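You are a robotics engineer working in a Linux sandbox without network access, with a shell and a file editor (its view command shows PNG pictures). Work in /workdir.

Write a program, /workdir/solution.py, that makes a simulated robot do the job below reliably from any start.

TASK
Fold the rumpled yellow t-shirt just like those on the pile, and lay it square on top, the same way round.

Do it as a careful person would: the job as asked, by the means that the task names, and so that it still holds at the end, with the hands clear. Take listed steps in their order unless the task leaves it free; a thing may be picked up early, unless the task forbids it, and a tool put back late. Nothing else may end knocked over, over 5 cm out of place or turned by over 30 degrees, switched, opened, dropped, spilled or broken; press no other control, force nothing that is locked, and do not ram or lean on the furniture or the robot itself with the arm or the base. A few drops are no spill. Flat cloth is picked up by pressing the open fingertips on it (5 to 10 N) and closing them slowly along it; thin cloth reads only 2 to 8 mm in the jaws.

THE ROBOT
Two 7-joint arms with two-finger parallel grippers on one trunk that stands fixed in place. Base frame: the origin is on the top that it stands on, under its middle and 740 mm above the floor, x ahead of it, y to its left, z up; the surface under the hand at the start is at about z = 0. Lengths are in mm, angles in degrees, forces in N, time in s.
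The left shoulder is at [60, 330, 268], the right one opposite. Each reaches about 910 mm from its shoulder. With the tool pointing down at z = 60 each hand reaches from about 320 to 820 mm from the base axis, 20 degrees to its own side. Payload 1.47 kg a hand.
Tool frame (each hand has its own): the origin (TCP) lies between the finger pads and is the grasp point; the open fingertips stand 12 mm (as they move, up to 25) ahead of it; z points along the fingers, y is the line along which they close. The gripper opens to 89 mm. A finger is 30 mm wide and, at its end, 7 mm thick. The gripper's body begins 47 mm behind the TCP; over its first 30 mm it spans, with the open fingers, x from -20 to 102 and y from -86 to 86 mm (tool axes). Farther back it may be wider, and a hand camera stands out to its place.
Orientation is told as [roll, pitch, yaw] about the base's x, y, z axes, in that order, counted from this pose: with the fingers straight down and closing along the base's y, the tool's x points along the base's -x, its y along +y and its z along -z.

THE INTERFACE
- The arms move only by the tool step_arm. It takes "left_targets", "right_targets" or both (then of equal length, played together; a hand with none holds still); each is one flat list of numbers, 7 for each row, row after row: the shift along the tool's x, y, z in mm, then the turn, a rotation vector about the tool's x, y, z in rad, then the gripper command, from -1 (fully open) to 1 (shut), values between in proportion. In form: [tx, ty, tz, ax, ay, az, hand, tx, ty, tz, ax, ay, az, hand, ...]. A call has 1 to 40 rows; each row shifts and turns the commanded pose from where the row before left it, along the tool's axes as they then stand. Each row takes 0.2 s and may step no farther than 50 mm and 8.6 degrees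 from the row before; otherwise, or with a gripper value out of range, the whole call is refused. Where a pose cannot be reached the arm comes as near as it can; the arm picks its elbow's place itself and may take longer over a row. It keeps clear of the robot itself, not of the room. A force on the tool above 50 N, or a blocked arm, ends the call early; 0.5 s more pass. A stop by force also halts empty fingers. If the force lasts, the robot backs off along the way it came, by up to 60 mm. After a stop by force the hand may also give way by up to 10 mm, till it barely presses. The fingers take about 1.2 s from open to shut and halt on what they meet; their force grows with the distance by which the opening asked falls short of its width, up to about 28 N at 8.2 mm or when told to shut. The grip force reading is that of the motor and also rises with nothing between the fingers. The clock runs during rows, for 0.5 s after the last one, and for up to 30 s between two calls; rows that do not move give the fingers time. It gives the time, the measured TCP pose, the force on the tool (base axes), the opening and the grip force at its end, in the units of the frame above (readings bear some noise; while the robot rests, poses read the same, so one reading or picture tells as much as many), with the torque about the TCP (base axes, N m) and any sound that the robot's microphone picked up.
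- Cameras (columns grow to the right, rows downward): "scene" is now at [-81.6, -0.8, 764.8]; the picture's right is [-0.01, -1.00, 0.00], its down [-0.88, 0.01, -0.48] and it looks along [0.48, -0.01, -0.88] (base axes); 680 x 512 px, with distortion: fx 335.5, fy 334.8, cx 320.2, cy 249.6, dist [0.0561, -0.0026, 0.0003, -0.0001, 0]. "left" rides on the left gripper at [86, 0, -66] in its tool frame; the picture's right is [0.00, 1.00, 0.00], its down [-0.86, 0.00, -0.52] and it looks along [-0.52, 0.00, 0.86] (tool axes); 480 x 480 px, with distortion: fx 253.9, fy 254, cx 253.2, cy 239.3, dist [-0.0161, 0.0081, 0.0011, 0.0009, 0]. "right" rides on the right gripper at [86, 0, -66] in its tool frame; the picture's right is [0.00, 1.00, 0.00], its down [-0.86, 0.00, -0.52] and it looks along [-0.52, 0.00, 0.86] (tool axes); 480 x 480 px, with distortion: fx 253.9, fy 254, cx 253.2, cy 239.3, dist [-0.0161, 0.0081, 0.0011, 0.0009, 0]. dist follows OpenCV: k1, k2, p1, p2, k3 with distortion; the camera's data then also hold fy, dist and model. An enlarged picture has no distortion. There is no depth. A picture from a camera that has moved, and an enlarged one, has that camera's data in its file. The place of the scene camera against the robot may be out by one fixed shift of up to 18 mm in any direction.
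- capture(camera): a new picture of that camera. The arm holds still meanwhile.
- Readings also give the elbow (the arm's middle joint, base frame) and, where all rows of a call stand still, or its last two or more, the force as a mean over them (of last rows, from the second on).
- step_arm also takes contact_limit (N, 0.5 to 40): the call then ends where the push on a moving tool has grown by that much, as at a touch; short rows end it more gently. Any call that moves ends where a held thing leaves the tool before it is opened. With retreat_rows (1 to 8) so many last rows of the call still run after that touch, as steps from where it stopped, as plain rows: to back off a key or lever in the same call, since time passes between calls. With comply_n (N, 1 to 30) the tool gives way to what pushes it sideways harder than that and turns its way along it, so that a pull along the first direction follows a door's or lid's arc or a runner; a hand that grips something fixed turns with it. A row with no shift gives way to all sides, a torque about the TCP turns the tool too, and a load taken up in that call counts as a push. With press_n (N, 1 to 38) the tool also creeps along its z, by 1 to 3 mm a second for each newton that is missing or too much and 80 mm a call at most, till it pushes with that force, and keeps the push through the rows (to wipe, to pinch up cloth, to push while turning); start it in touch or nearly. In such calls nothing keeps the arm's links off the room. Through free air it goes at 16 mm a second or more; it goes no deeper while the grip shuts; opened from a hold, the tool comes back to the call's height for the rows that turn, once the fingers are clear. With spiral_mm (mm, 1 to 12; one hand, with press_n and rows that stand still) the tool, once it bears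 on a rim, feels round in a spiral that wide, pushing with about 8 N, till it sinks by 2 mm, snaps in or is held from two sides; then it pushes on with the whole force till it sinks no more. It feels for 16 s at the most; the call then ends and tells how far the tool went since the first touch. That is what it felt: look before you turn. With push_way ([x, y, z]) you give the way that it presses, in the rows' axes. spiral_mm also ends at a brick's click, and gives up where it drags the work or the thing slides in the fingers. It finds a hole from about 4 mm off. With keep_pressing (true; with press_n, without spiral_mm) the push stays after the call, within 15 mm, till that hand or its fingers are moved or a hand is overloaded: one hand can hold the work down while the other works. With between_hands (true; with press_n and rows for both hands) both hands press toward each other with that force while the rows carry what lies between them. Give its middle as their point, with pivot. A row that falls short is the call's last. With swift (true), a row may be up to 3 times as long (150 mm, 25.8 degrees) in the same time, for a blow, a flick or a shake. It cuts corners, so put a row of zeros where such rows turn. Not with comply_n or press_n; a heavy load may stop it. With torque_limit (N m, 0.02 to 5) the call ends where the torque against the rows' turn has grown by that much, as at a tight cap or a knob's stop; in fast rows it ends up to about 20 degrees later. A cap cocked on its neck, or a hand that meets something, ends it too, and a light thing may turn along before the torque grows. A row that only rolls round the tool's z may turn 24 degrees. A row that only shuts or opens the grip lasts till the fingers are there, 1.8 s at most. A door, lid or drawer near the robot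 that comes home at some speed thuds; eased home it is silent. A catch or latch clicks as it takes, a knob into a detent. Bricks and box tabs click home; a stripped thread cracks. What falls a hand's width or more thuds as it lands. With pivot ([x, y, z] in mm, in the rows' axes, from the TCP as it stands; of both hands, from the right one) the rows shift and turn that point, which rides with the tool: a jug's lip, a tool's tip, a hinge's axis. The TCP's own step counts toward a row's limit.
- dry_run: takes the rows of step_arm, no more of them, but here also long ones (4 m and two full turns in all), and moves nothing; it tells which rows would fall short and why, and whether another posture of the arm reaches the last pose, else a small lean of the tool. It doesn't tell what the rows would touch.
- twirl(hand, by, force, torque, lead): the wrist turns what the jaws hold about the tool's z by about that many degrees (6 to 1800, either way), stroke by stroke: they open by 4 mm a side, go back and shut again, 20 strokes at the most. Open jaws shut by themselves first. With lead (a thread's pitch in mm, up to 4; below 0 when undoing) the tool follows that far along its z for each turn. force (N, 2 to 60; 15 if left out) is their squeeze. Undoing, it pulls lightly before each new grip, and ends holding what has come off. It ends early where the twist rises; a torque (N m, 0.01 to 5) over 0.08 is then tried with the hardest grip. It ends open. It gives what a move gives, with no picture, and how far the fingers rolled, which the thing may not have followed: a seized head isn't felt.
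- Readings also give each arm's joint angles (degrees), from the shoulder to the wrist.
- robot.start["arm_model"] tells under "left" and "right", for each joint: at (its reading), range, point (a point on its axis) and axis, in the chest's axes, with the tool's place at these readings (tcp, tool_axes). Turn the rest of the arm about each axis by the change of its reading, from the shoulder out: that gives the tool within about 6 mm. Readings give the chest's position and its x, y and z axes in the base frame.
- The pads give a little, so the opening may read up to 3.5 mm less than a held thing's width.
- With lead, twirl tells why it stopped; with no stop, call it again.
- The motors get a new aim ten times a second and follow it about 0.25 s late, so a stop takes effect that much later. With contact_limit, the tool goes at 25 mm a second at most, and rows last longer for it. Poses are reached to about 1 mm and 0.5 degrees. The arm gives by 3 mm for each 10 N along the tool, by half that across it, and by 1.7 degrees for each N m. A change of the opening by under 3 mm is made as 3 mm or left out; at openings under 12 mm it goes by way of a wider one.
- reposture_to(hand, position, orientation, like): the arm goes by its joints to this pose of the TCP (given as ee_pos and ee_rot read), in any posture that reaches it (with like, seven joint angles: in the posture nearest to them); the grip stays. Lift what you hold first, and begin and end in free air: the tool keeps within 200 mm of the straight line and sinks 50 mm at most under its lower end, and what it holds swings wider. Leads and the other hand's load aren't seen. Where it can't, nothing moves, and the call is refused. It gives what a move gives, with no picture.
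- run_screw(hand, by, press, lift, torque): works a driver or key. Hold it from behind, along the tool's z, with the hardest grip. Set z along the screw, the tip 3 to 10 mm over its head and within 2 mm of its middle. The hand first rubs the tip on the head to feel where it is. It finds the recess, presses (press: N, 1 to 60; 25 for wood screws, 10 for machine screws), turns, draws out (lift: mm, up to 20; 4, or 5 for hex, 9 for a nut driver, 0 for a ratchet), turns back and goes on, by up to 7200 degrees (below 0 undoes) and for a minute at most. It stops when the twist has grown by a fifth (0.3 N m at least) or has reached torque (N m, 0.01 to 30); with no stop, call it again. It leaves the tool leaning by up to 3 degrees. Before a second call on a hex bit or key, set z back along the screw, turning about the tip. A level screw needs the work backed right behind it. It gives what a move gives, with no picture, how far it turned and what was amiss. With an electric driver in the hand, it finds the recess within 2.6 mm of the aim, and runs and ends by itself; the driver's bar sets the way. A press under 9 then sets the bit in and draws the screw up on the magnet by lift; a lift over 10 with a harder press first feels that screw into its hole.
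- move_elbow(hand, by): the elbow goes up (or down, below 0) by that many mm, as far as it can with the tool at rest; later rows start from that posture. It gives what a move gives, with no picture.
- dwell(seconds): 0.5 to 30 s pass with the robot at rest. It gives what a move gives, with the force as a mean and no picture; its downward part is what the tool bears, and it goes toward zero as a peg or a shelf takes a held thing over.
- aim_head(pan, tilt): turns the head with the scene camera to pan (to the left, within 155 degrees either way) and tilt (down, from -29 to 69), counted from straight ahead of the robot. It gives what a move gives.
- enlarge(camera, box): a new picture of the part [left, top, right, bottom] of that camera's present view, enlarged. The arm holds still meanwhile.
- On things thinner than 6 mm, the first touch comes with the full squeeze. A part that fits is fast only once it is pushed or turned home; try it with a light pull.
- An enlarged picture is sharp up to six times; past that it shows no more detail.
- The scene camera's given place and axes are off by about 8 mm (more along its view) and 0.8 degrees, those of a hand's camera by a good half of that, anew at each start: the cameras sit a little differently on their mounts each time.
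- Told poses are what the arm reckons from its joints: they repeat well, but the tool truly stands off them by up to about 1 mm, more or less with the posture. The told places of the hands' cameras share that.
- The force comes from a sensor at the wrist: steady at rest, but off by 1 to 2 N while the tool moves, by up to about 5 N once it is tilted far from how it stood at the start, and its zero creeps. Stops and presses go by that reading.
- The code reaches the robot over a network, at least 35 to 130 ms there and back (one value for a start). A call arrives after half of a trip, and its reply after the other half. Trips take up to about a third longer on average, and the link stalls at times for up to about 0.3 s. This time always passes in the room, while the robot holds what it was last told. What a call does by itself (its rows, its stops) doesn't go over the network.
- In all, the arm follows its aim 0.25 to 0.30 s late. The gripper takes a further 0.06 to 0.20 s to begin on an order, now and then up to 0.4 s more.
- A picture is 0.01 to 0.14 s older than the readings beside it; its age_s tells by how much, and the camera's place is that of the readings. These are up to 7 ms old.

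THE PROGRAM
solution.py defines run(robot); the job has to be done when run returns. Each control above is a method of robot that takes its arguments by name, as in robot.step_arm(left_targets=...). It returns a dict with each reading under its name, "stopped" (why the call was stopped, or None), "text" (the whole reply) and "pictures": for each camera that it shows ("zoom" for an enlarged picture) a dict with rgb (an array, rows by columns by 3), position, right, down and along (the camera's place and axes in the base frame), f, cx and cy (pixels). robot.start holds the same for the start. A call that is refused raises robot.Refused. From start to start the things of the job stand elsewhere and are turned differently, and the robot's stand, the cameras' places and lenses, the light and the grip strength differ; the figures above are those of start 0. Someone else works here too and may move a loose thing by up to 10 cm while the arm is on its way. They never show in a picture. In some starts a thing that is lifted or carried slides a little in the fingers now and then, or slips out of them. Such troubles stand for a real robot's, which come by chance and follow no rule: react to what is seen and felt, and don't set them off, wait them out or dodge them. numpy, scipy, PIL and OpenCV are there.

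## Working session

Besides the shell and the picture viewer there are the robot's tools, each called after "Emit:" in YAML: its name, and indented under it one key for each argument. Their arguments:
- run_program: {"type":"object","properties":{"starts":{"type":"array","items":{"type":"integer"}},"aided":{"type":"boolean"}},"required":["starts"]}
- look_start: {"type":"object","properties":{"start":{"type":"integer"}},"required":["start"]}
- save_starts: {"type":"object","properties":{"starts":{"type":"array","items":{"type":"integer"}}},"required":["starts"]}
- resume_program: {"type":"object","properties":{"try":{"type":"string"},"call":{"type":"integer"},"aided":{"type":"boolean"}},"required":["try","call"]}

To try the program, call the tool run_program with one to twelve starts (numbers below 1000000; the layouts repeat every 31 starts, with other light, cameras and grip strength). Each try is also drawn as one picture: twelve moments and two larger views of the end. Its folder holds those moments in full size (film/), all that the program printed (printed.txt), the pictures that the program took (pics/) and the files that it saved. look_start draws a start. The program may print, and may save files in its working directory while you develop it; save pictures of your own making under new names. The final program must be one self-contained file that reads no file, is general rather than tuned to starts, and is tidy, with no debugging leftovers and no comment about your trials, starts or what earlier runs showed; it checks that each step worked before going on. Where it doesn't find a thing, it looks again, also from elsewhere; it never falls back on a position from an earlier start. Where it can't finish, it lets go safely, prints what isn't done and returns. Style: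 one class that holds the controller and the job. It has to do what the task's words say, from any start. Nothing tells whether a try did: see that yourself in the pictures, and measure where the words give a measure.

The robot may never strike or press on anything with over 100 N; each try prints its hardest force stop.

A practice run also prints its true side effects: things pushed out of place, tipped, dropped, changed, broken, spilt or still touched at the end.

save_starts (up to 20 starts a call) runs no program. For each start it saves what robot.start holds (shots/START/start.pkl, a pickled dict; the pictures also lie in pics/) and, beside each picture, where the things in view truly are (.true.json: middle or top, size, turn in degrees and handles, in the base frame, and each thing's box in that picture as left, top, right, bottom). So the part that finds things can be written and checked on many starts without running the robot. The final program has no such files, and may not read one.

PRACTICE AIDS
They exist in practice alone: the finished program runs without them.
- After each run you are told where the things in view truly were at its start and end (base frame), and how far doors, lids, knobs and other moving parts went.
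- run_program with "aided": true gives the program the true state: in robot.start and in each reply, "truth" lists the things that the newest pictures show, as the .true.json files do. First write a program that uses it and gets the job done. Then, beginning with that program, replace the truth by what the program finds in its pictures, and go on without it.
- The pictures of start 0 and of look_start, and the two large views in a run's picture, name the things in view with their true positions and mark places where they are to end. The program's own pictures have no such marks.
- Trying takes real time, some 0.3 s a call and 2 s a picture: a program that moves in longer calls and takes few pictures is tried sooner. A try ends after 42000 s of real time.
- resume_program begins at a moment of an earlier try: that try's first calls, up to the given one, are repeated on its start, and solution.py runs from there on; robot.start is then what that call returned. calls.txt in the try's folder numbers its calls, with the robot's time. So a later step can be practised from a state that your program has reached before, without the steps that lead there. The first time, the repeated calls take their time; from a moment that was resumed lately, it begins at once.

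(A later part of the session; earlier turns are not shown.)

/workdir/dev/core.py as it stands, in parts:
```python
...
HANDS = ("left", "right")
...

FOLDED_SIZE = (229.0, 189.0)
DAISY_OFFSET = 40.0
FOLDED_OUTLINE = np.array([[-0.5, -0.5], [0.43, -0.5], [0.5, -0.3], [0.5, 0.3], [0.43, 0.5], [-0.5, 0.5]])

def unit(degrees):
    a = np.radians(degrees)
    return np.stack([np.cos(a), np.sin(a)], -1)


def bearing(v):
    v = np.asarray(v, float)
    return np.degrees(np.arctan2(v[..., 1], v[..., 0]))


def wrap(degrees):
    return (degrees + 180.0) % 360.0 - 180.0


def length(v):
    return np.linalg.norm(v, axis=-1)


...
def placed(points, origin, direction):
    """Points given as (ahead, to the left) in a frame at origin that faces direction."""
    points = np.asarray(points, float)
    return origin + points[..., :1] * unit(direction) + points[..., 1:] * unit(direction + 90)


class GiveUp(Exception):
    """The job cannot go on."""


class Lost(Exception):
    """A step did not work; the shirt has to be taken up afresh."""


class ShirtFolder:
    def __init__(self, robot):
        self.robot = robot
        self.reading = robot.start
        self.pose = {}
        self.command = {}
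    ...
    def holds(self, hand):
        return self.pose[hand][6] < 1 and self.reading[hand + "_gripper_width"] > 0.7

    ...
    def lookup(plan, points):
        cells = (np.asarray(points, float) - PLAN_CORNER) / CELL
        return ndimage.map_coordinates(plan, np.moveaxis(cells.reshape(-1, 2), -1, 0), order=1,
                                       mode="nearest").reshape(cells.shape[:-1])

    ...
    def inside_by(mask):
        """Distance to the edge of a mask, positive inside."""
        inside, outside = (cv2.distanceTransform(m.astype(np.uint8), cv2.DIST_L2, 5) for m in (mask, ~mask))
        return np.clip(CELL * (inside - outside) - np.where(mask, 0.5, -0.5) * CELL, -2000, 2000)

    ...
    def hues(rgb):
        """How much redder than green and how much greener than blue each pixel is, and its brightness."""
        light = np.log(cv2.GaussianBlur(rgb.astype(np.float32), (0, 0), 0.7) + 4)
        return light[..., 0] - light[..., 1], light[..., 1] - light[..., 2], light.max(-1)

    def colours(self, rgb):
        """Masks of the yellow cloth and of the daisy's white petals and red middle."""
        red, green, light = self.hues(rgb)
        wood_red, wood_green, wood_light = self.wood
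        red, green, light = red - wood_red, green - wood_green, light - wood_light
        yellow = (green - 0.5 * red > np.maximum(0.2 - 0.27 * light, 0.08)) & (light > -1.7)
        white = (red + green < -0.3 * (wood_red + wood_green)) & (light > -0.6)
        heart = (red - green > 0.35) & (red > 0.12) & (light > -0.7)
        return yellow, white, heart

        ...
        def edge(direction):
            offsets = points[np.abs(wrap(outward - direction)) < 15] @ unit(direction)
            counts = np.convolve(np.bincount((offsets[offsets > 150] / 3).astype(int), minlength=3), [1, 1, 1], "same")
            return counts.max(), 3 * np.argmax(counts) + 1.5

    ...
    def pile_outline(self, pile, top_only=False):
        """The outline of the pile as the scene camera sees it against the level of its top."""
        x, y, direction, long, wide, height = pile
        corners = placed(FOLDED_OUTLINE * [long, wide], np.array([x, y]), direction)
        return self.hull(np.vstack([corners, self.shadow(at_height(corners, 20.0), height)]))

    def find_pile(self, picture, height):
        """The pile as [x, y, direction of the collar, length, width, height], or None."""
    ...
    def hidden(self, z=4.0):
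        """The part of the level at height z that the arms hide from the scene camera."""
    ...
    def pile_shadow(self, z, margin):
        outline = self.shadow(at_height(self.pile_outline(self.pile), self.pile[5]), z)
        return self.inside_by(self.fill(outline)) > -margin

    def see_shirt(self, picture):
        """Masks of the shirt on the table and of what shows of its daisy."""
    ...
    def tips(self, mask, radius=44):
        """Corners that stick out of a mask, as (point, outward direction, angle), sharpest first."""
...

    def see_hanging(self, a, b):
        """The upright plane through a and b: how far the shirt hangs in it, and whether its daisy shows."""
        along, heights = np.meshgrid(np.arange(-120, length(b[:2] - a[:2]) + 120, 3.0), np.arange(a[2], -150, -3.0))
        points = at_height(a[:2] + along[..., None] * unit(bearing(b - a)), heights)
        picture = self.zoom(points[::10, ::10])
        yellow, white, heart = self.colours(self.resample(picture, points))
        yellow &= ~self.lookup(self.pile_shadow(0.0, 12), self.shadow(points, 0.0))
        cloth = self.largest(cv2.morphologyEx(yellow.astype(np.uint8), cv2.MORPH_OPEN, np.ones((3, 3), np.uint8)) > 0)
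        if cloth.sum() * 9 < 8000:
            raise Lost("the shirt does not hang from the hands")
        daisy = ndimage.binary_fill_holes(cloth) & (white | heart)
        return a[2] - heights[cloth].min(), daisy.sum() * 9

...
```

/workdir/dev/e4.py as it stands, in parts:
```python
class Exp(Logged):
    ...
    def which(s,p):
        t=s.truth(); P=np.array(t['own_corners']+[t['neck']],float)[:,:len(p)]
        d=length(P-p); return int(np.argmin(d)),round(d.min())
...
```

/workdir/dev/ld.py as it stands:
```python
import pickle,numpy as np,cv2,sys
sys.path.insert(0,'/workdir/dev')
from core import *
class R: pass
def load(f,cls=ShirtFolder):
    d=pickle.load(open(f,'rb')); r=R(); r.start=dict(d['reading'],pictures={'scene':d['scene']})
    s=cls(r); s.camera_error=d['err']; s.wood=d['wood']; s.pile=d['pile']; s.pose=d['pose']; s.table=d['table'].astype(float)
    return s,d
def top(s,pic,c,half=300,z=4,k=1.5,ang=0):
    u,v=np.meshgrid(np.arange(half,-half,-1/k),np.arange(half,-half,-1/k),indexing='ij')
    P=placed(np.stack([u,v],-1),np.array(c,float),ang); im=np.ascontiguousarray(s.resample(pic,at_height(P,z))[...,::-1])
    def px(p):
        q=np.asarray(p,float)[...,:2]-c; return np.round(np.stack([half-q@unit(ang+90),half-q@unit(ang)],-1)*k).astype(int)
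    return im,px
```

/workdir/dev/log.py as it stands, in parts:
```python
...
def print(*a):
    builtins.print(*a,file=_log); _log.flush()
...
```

View /tmp/a.png

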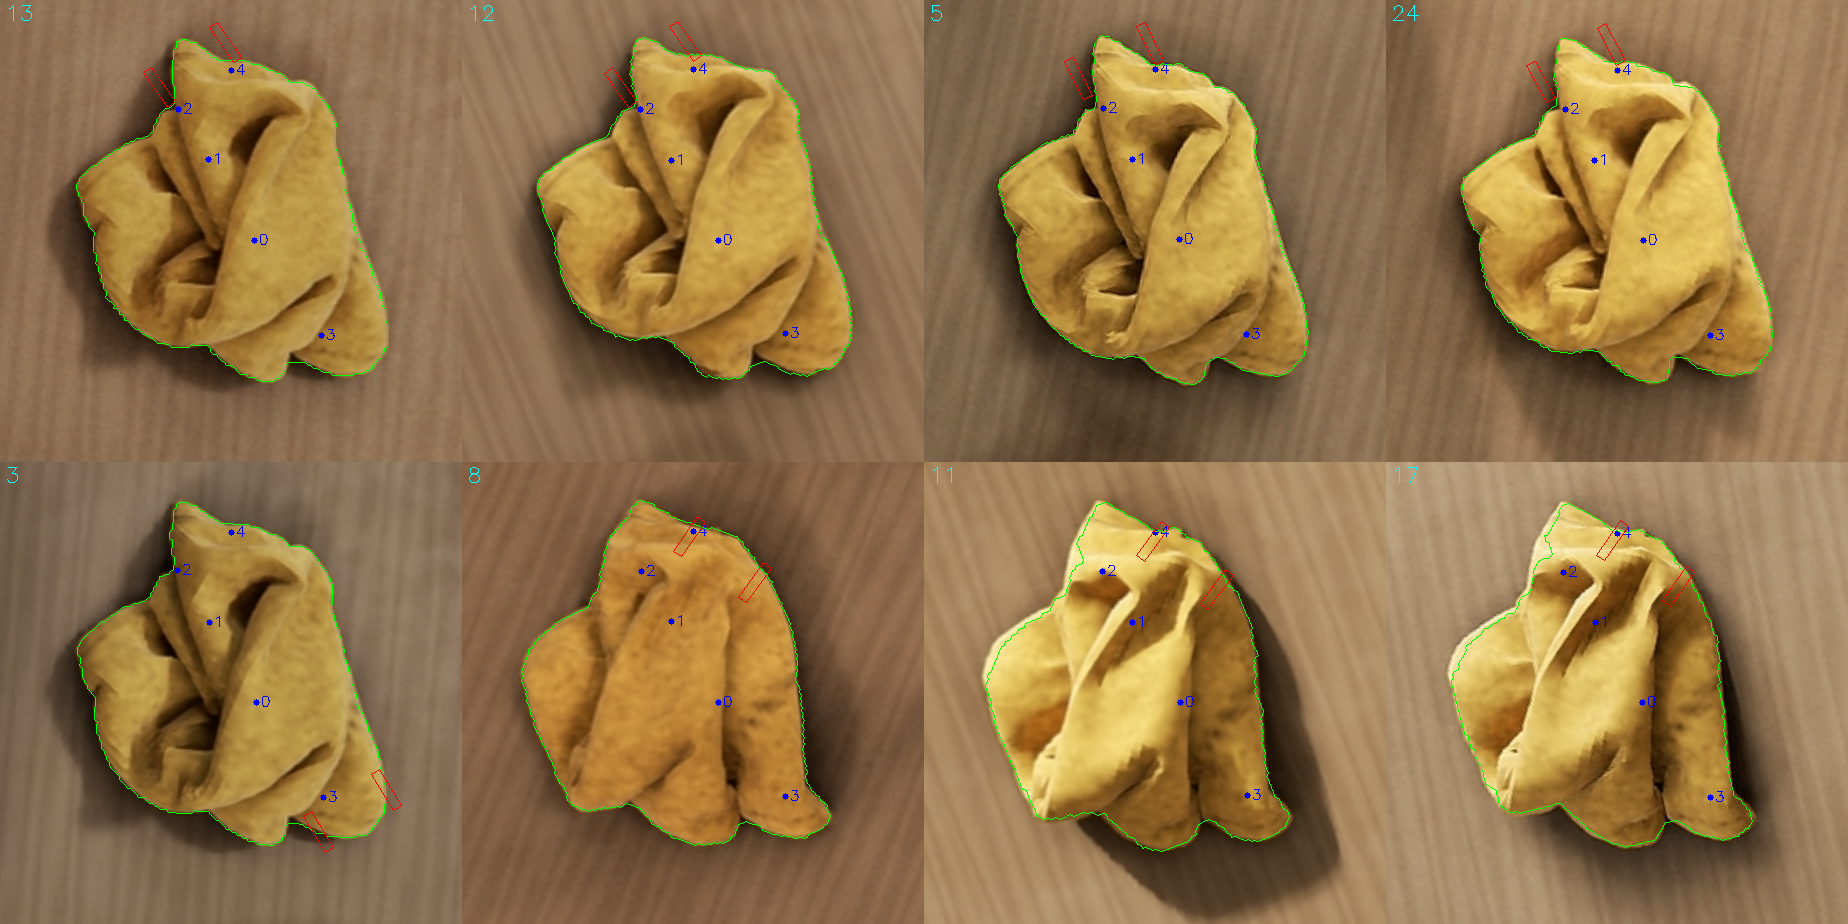

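```bash
cd /workdir/dev; python3 - <<'E'
from ld import *
ims=[]
for st in(3,5,9,12,13,20,24,28,30,8,11,17):
    s,d=load(f'/workdir/runs/006_start{st}/pile.pkl'); T=max([x for x in d['reading']['truth'] if 'folded' in x['name']],key=lambda x:x['centre'][2])
    s.note=lambda *a:None
    p=s.find_pile(d['pic'],62); c=np.array(T['centre'][:2]); a=T['yaw']+90; e=p[:2]-c
    print(st,'err along,left',np.round([e@unit(a),e@unit(a+90)]),'world',np.round(e),'ang',round(wrap(p[2]-a),1),'size',np.round(p[3:5]),'daisy',np.round([(s.daisy-c)@unit(a),(s.daisy-c)@unit(a+90)]),'cal',np.round(s.camera_error*[1,1,1,57,57,57],1))
    im,px=top(s,d['pic'],c,160,62,1.0,a)
    cv2.polylines(im,[px(placed([[-114.5,-94.5],[114.5,-94.5],[114.5,94.5],[-114.5,94.5]],c,a))],True,(255,0,0),1)
    cv2.polylines(im,[px(s.pile_outline(p))],True,(0,255,0),1)
    cv2.putText(im,str(st),(5,20),0,.7,(255,255,0)); ims.append(im)
cv2.imwrite('/tmp/a.png',np.vstack([np.hstack(ims[:6]),np.hstack(ims[6:])]))
E
```

```text
3 err along,left [-4.  4.] world [-4.  3.] ang 0.7 size [200. 175.] daisy [-50.   6.] cal [-16.1  -5.7   0.2   0.1   0.2  -0.3]
5 err along,left [-15.   5.] world [-12.  10.] ang 1.0 size [216. 177.] daisy [-52.   5.] cal [-1.   8.1  2.9  0.3 -0.2  0. ]
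9 err along,left [-9.  4.] world [-9. -0.] ang -0.3 size [216. 175.] daisy [-48.   7.] cal [-5.4 -1.7  6.2 -0.5 -0.2  0.1]
12 err along,left [-9.  1.] world [-9.  1.] ang 0.8 size [214. 178.] daisy [-49.   5.] cal [ 2.7 -2.8  4.8  0.3 -0.2 -0.3]
13 err along,left [-11.   6.] world [-8.  9.] ang 0.9 size [211. 176.] daisy [-52.   7.] cal [ 1.6 -2.7 -3.7 -0.1  0.  -0. ]
20 err along,left [-15.   5.] world [-12.  11.] ang 0.9 size [217. 177.] daisy [-52.   5.] cal [ 7.8  0.4 -8.9 -0.4  0.1 -0.7]
24 err along,left [-10.   3.] world [-9.  6.] ang 0.9 size [210. 176.] daisy [-51.   5.] cal [ 5.9 -6.6 -0.  -0.5 -0.4 -0.3]
28 err along,left [-13.   2.] world [-13.  -1.] ang -0.7 size [220. 177.] daisy [-51.   6.] cal [  3.7  -4.  -13.3   0.6   0.3   0.1]
30 err along,left [-8.  6.] world [-10.   2.] ang -0.0 size [216. 174.] daisy [-48.   8.] cal [ 6.3 -8.6  2.8  0.5 -0.2 -0.3]
8 err along,left [1. 3.] world [ 1. -3.] ang 1.1 size [204. 175.] daisy [-41.   5.] cal [  9.6  -8.4 -16.9  -0.2   0.    0. ]
11 err along,left [2. 5.] world [ 1. -5.] ang 1.6 size [205. 176.] daisy [-41.   6.] cal [  2.6   8.6 -12.6   0.5   0.5   0.1]
17 err along,left [-2.  4.] world [-0. -4.] ang -0.2 size [207. 175.] daisy [-45.   6.] cal [ 9.6 -9.8 -1.5 -0.  -0.2 -0.8]
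```

View /tmp/a.png

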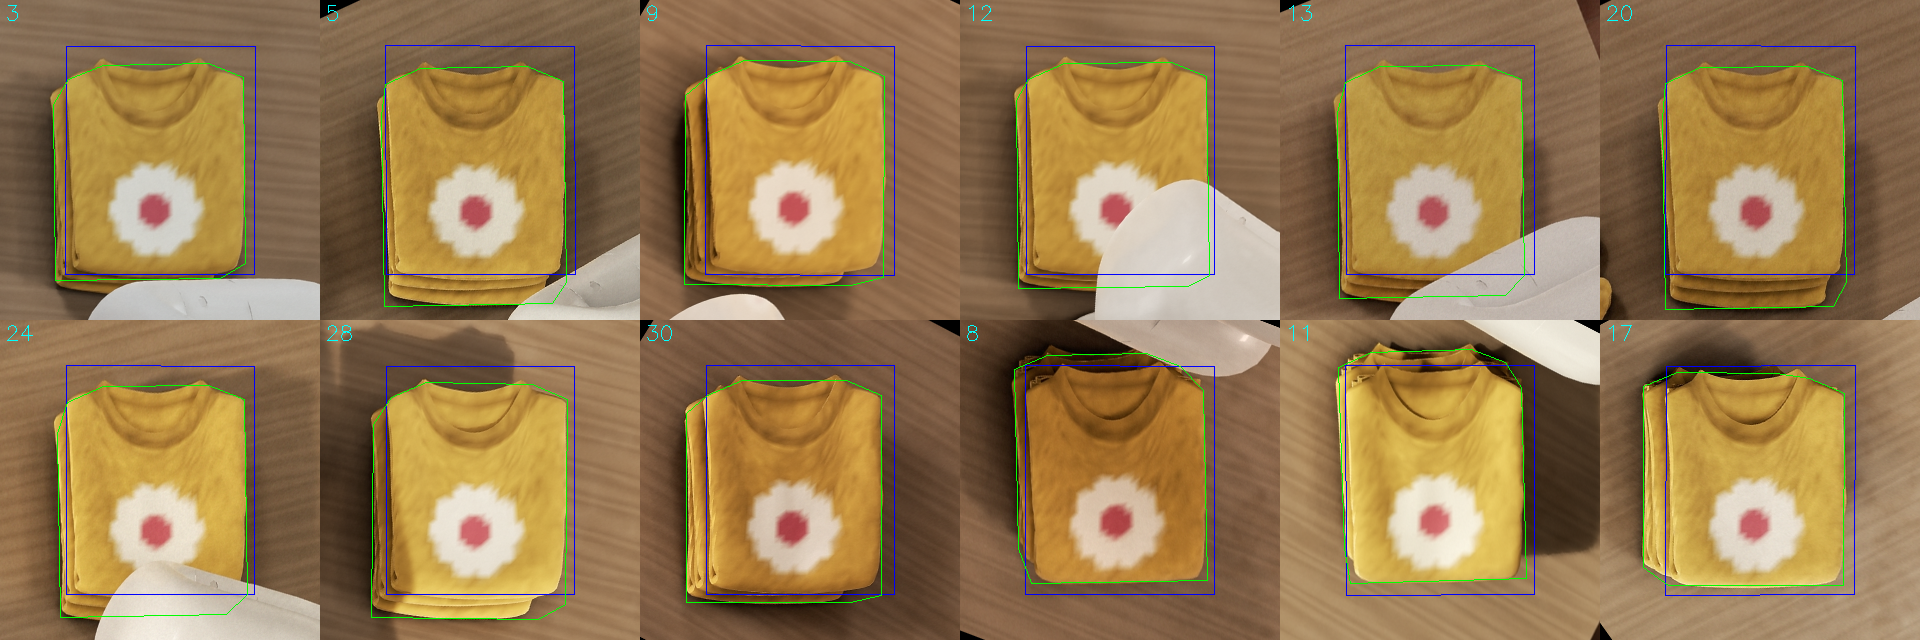

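```bash
cd /workdir/dev; python3 - <<'E'
from ld import *
ims=[]
for f in('11/heap','17/heap','28/lay1','28/lay2','11/lay1','5/drag'):
    s,d=load(f'/workdir/runs/006_start{f}.pkl'); rgb=d['pic']['rgb']
    red,green,light=s.hues(rgb); wr,wg,wl=s.wood
    idx=(green-wg)-.5*(red-wr); L=light-wl
    y,w,h=s.colours(rgb)
    H=np.histogram2d(light.ravel(),idx.ravel(),bins=[150,150],range=[[3,5.6],[-.4,1.1]])[0]
    im=cv2.applyColorMap(np.clip(np.log1p(H)*40,0,255).astype('uint8')[::-1],cv2.COLORMAP_JET); im=cv2.resize(im,(320,300),interpolation=0)
    l=np.linspace(3,5.6,30); P=np.c_[(np.maximum(.2-.27*(l-wl),.08)+.4)/1.5*320,(5.6-l)/2.6*300]; cv2.polylines(im,[P.astype(int)],False,(255,255,255))
    a=rgb[...,::-1].copy(); a[cv2.morphologyEx(y.astype('uint8'),cv2.MORPH_GRADIENT,np.ones((2,2)))>0]=(0,255,0)
    ims.append(np.vstack([cv2.resize(a[40:440,120:560],(320,290),interpolation=cv2.INTER_AREA),im])); print(f,s.wood.round(2))
    if f=='11/heap':
        m=(light>5.45); print(np.percentile(idx[m],[1,10,25,50,75]),np.percentile(red[m]-wr,[1,50,99]),rgb[m][::max(1,m.sum()//12)].tolist())
cv2.imwrite('/tmp/a.png',np.hstack(ims))
E
```

```text
11/heap [0.2  0.34 5.16]
[-0.20293413 -0.19761267 -0.19284511 -0.18425536  0.21885467] [-0.20055178 -0.17737675 -0.0570014 ] [[248, 243, 229], [238, 231, 210], [243, 215, 121], [231, 199, 101], [239, 212, 116], [240, 208, 107], [252, 250, 237], [251, 249, 237], [254, 253, 243], [249, 247, 234], [229, 223, 209], [250, 247, 235], [247, 242, 228]]
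17/heap [0.18 0.27 5.17]
28/lay1 [0.25 0.3  4.66]
28/lay2 [0.25 0.3  4.66]
11/lay1 [0.2  0.34 5.16]
5/drag [0.21 0.29 4.85]
```

View /tmp/a.png

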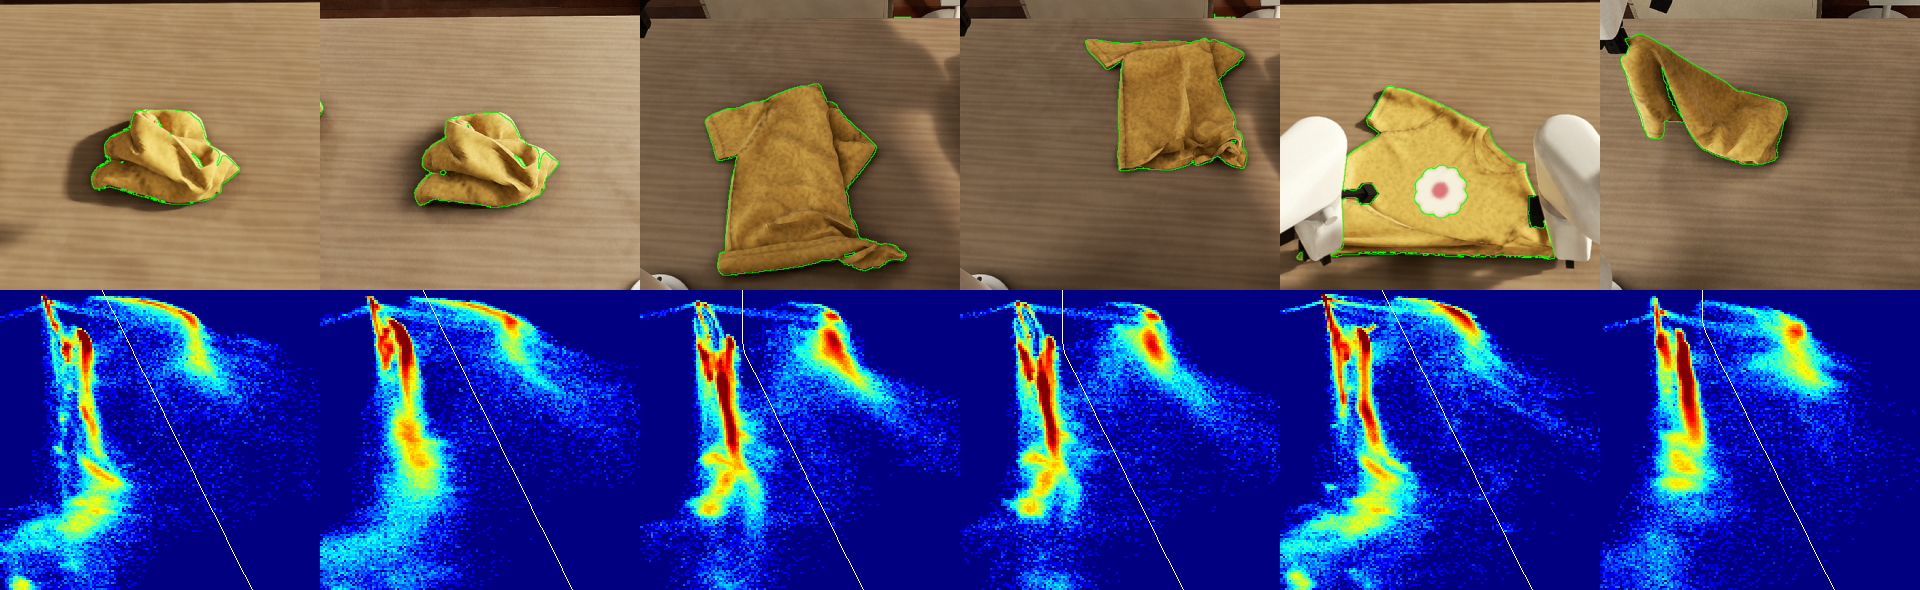

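```bash
cd /workdir/dev; cp core.py core_v1.py; python3 - <<'E'
s=open('core.py').read()
s=s.replace('''        red, green, light = red - wood_red, green - wood_green, light - wood_light
        yellow = (green - 0.5 * red > np.maximum(0.2 - 0.27 * light, 0.08)) & (light > -1.7)
''','''        glare = np.maximum(light - 5.42, 0)
        red, green, light = red - wood_red, green - wood_green, light - wood_light
        yellow = (green - 0.5 * red > np.maximum(0.2 - 0.27 * light, 0.08) - glare) & (light > -1.7)
''')
s=s.replace('''FOLDED_SIZE = (229.0, 189.0)
DAISY_OFFSET = 40.0
''','''# The flat shirt, as (from the hem towards the collar, to the left of its middle line).
SHIRT_SIDE = np.array([[0, 159], [258, 160], [255, 200], [338, 253], [392, 138], [427, 62], [440, 50]], float)
SHIRT = np.vstack([SHIRT_SIDE, [[421, 0]], SHIRT_SIDE[::-1] * [1, -1]])
CORNERS = [(kind, SHIRT_SIDE[i] * [1, side], direction * side) for side in (1, -1)
           for kind, i, direction in (("hem", 0, 135), ("sleeve", 3, 73), ("cuff", 2, 153))]
FOLDED_SIZE = (216.0, 175.0)
DAISY_OFFSET = 46.0
''')
s=s.replace('''    return origin + points[..., :1] * unit(direction) + points[..., 1:] * unit(direction + 90)
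''','''    return origin + points[..., :1] * unit(direction) + points[..., 1:] * unit(direction + 90)


def local(points, origin, direction):
    """The reverse of placed."""
    return placed(np.asarray(points, float) - origin, 0, -direction)


def rim_points(polygon, spacing):
    """Evenly spaced points along a clockwise polygon, and the outward direction at each."""
    sides = np.roll(polygon, -1, 0) - polygon
    ends = np.cumsum(length(sides))
    way = np.arange(spacing / 2, ends[-1], spacing)
    side = np.searchsorted(ends, way)
    return polygon[side] + sides[side] * (1 - (ends[side] - way) / length(sides)[side])[:, None], bearing(sides)[side] + 90
''')
s=s.replace('''    def see_hanging(self''','''    def match_shirt(self, cloth, tips, crease=None):
        """Lay the flat shirt's outline so that most of it runs along the cloth's edge.

        Past the crease, given as a point and the direction of the unseen side, the outline may
        leave the cloth. Returns [x, y, direction] of the hem's middle and the length matched.
        """
        depth, seen = self.inside_by(cloth), ~self.hidden() & ~self.pile_shadow(4.0, 14)
        rim, outward = rim_points(SHIRT, 12)
        held = np.array([self.pose[hand][:2] for hand in HANDS if self.holds(hand)]).reshape(-1, 2)

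        def score(frames):
            origin, direction = frames[..., None, :2], frames[..., None, 2]
            points, across = placed(rim, origin, direction), 6 * unit(outward + direction)
            inner, outer = self.lookup(depth, points - across), self.lookup(depth, points + across)
            off = (inner + outer) / 2
            along = np.clip(1.2 - np.abs(off) / 10, 0, 1) * (inner - outer > 9)
            missing = np.clip(-off / 10 - 0.8, 0, 1) * (0.4 if crease is None else
                                                        1.5 * ((points - crease[0]) @ unit(crease[1]) < -40))
            astray = length(local(held, origin, direction)[..., None, :] - rim).min(-1)
            return 12 * ((along - missing) * self.lookup(seen, points)).sum(-1) - 2 * np.maximum(astray - 50, 0).sum(-1)

        frames = np.array([np.r_[placed(-corner, tip, a), a] for tip, direction, _ in tips[:8]
                           for _, corner, facing in CORNERS for a in direction - facing + np.arange(-18, 19, 6)])
        frames = frames[np.argsort(-score(frames))[:10]]
        nudges = np.indices((3, 3, 3)).reshape(3, -1).T - 1
        for size in (8, 8, 4, 4, 2, 1):
            middles = placed([220, 0], frames[:, :2], frames[:, 2])[:, None] + size * nudges[:, :2]
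            directions = frames[:, 2:] + 0.25 * size * nudges[:, 2]
            trials = np.dstack([placed([-220, 0], middles, directions), directions])
            scores = score(trials)
            frames = trials[np.arange(len(frames)), scores.argmax(1)]
        return frames[scores.max(1).argmax()], scores.max()

    def see_hanging(self''')
open('core.py','w').write(s)
E
cat > t3.py <<'E'
from ld import *
import glob,time
ims=[]
for f in sorted(glob.glob('/workdir/runs/006_start*/lay*.pkl')):
    s,d=load(f); t0=time.time(); m,_=s.see_shirt(d['pic']); t1=time.time(); tips=s.tips(m); t2=time.time()
    both=all(s.holds(h) for h in HANDS); cr=None
    if both: a,b=(s.pose[h][:2] for h in HANDS); cr=(a,bearing(a-b)+90)
    fr,sc=s.match_shirt(m,tips,cr); t3=time.time()
    c=s.grid[m].mean(0); im,px=top(s,d['pic'],c,330,4,.42)
    cv2.polylines(im,[px(placed(SHIRT,fr[:2],fr[2]))],True,(255,0,0),1)
    for t in tips: cv2.circle(im,tuple(px(t[0])),3,(0,255,0),-1)
    for i,p in enumerate(d['truth']['own_corners'][:2]): cv2.circle(im,tuple(px(p)),5,(0,0,255),1)
    cv2.putText(im,f.split('start')[1][:-4]+' %d'%sc,(3,14),0,.5,(255,255,0)); ims.append(im[:277,:277])
print(t1-t0,t2-t1,t3-t2)
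while len(ims)%7: ims.append(ims[0]*0)
cv2.imwrite('/tmp/a.png',np.vstack([np.hstack(ims[i:i+7]) for i in range(0,len(ims),7)]))
E
python3 t3.py
```

```text
0.13968205451965332 0.07292318344116211 0.14943933486938477
```

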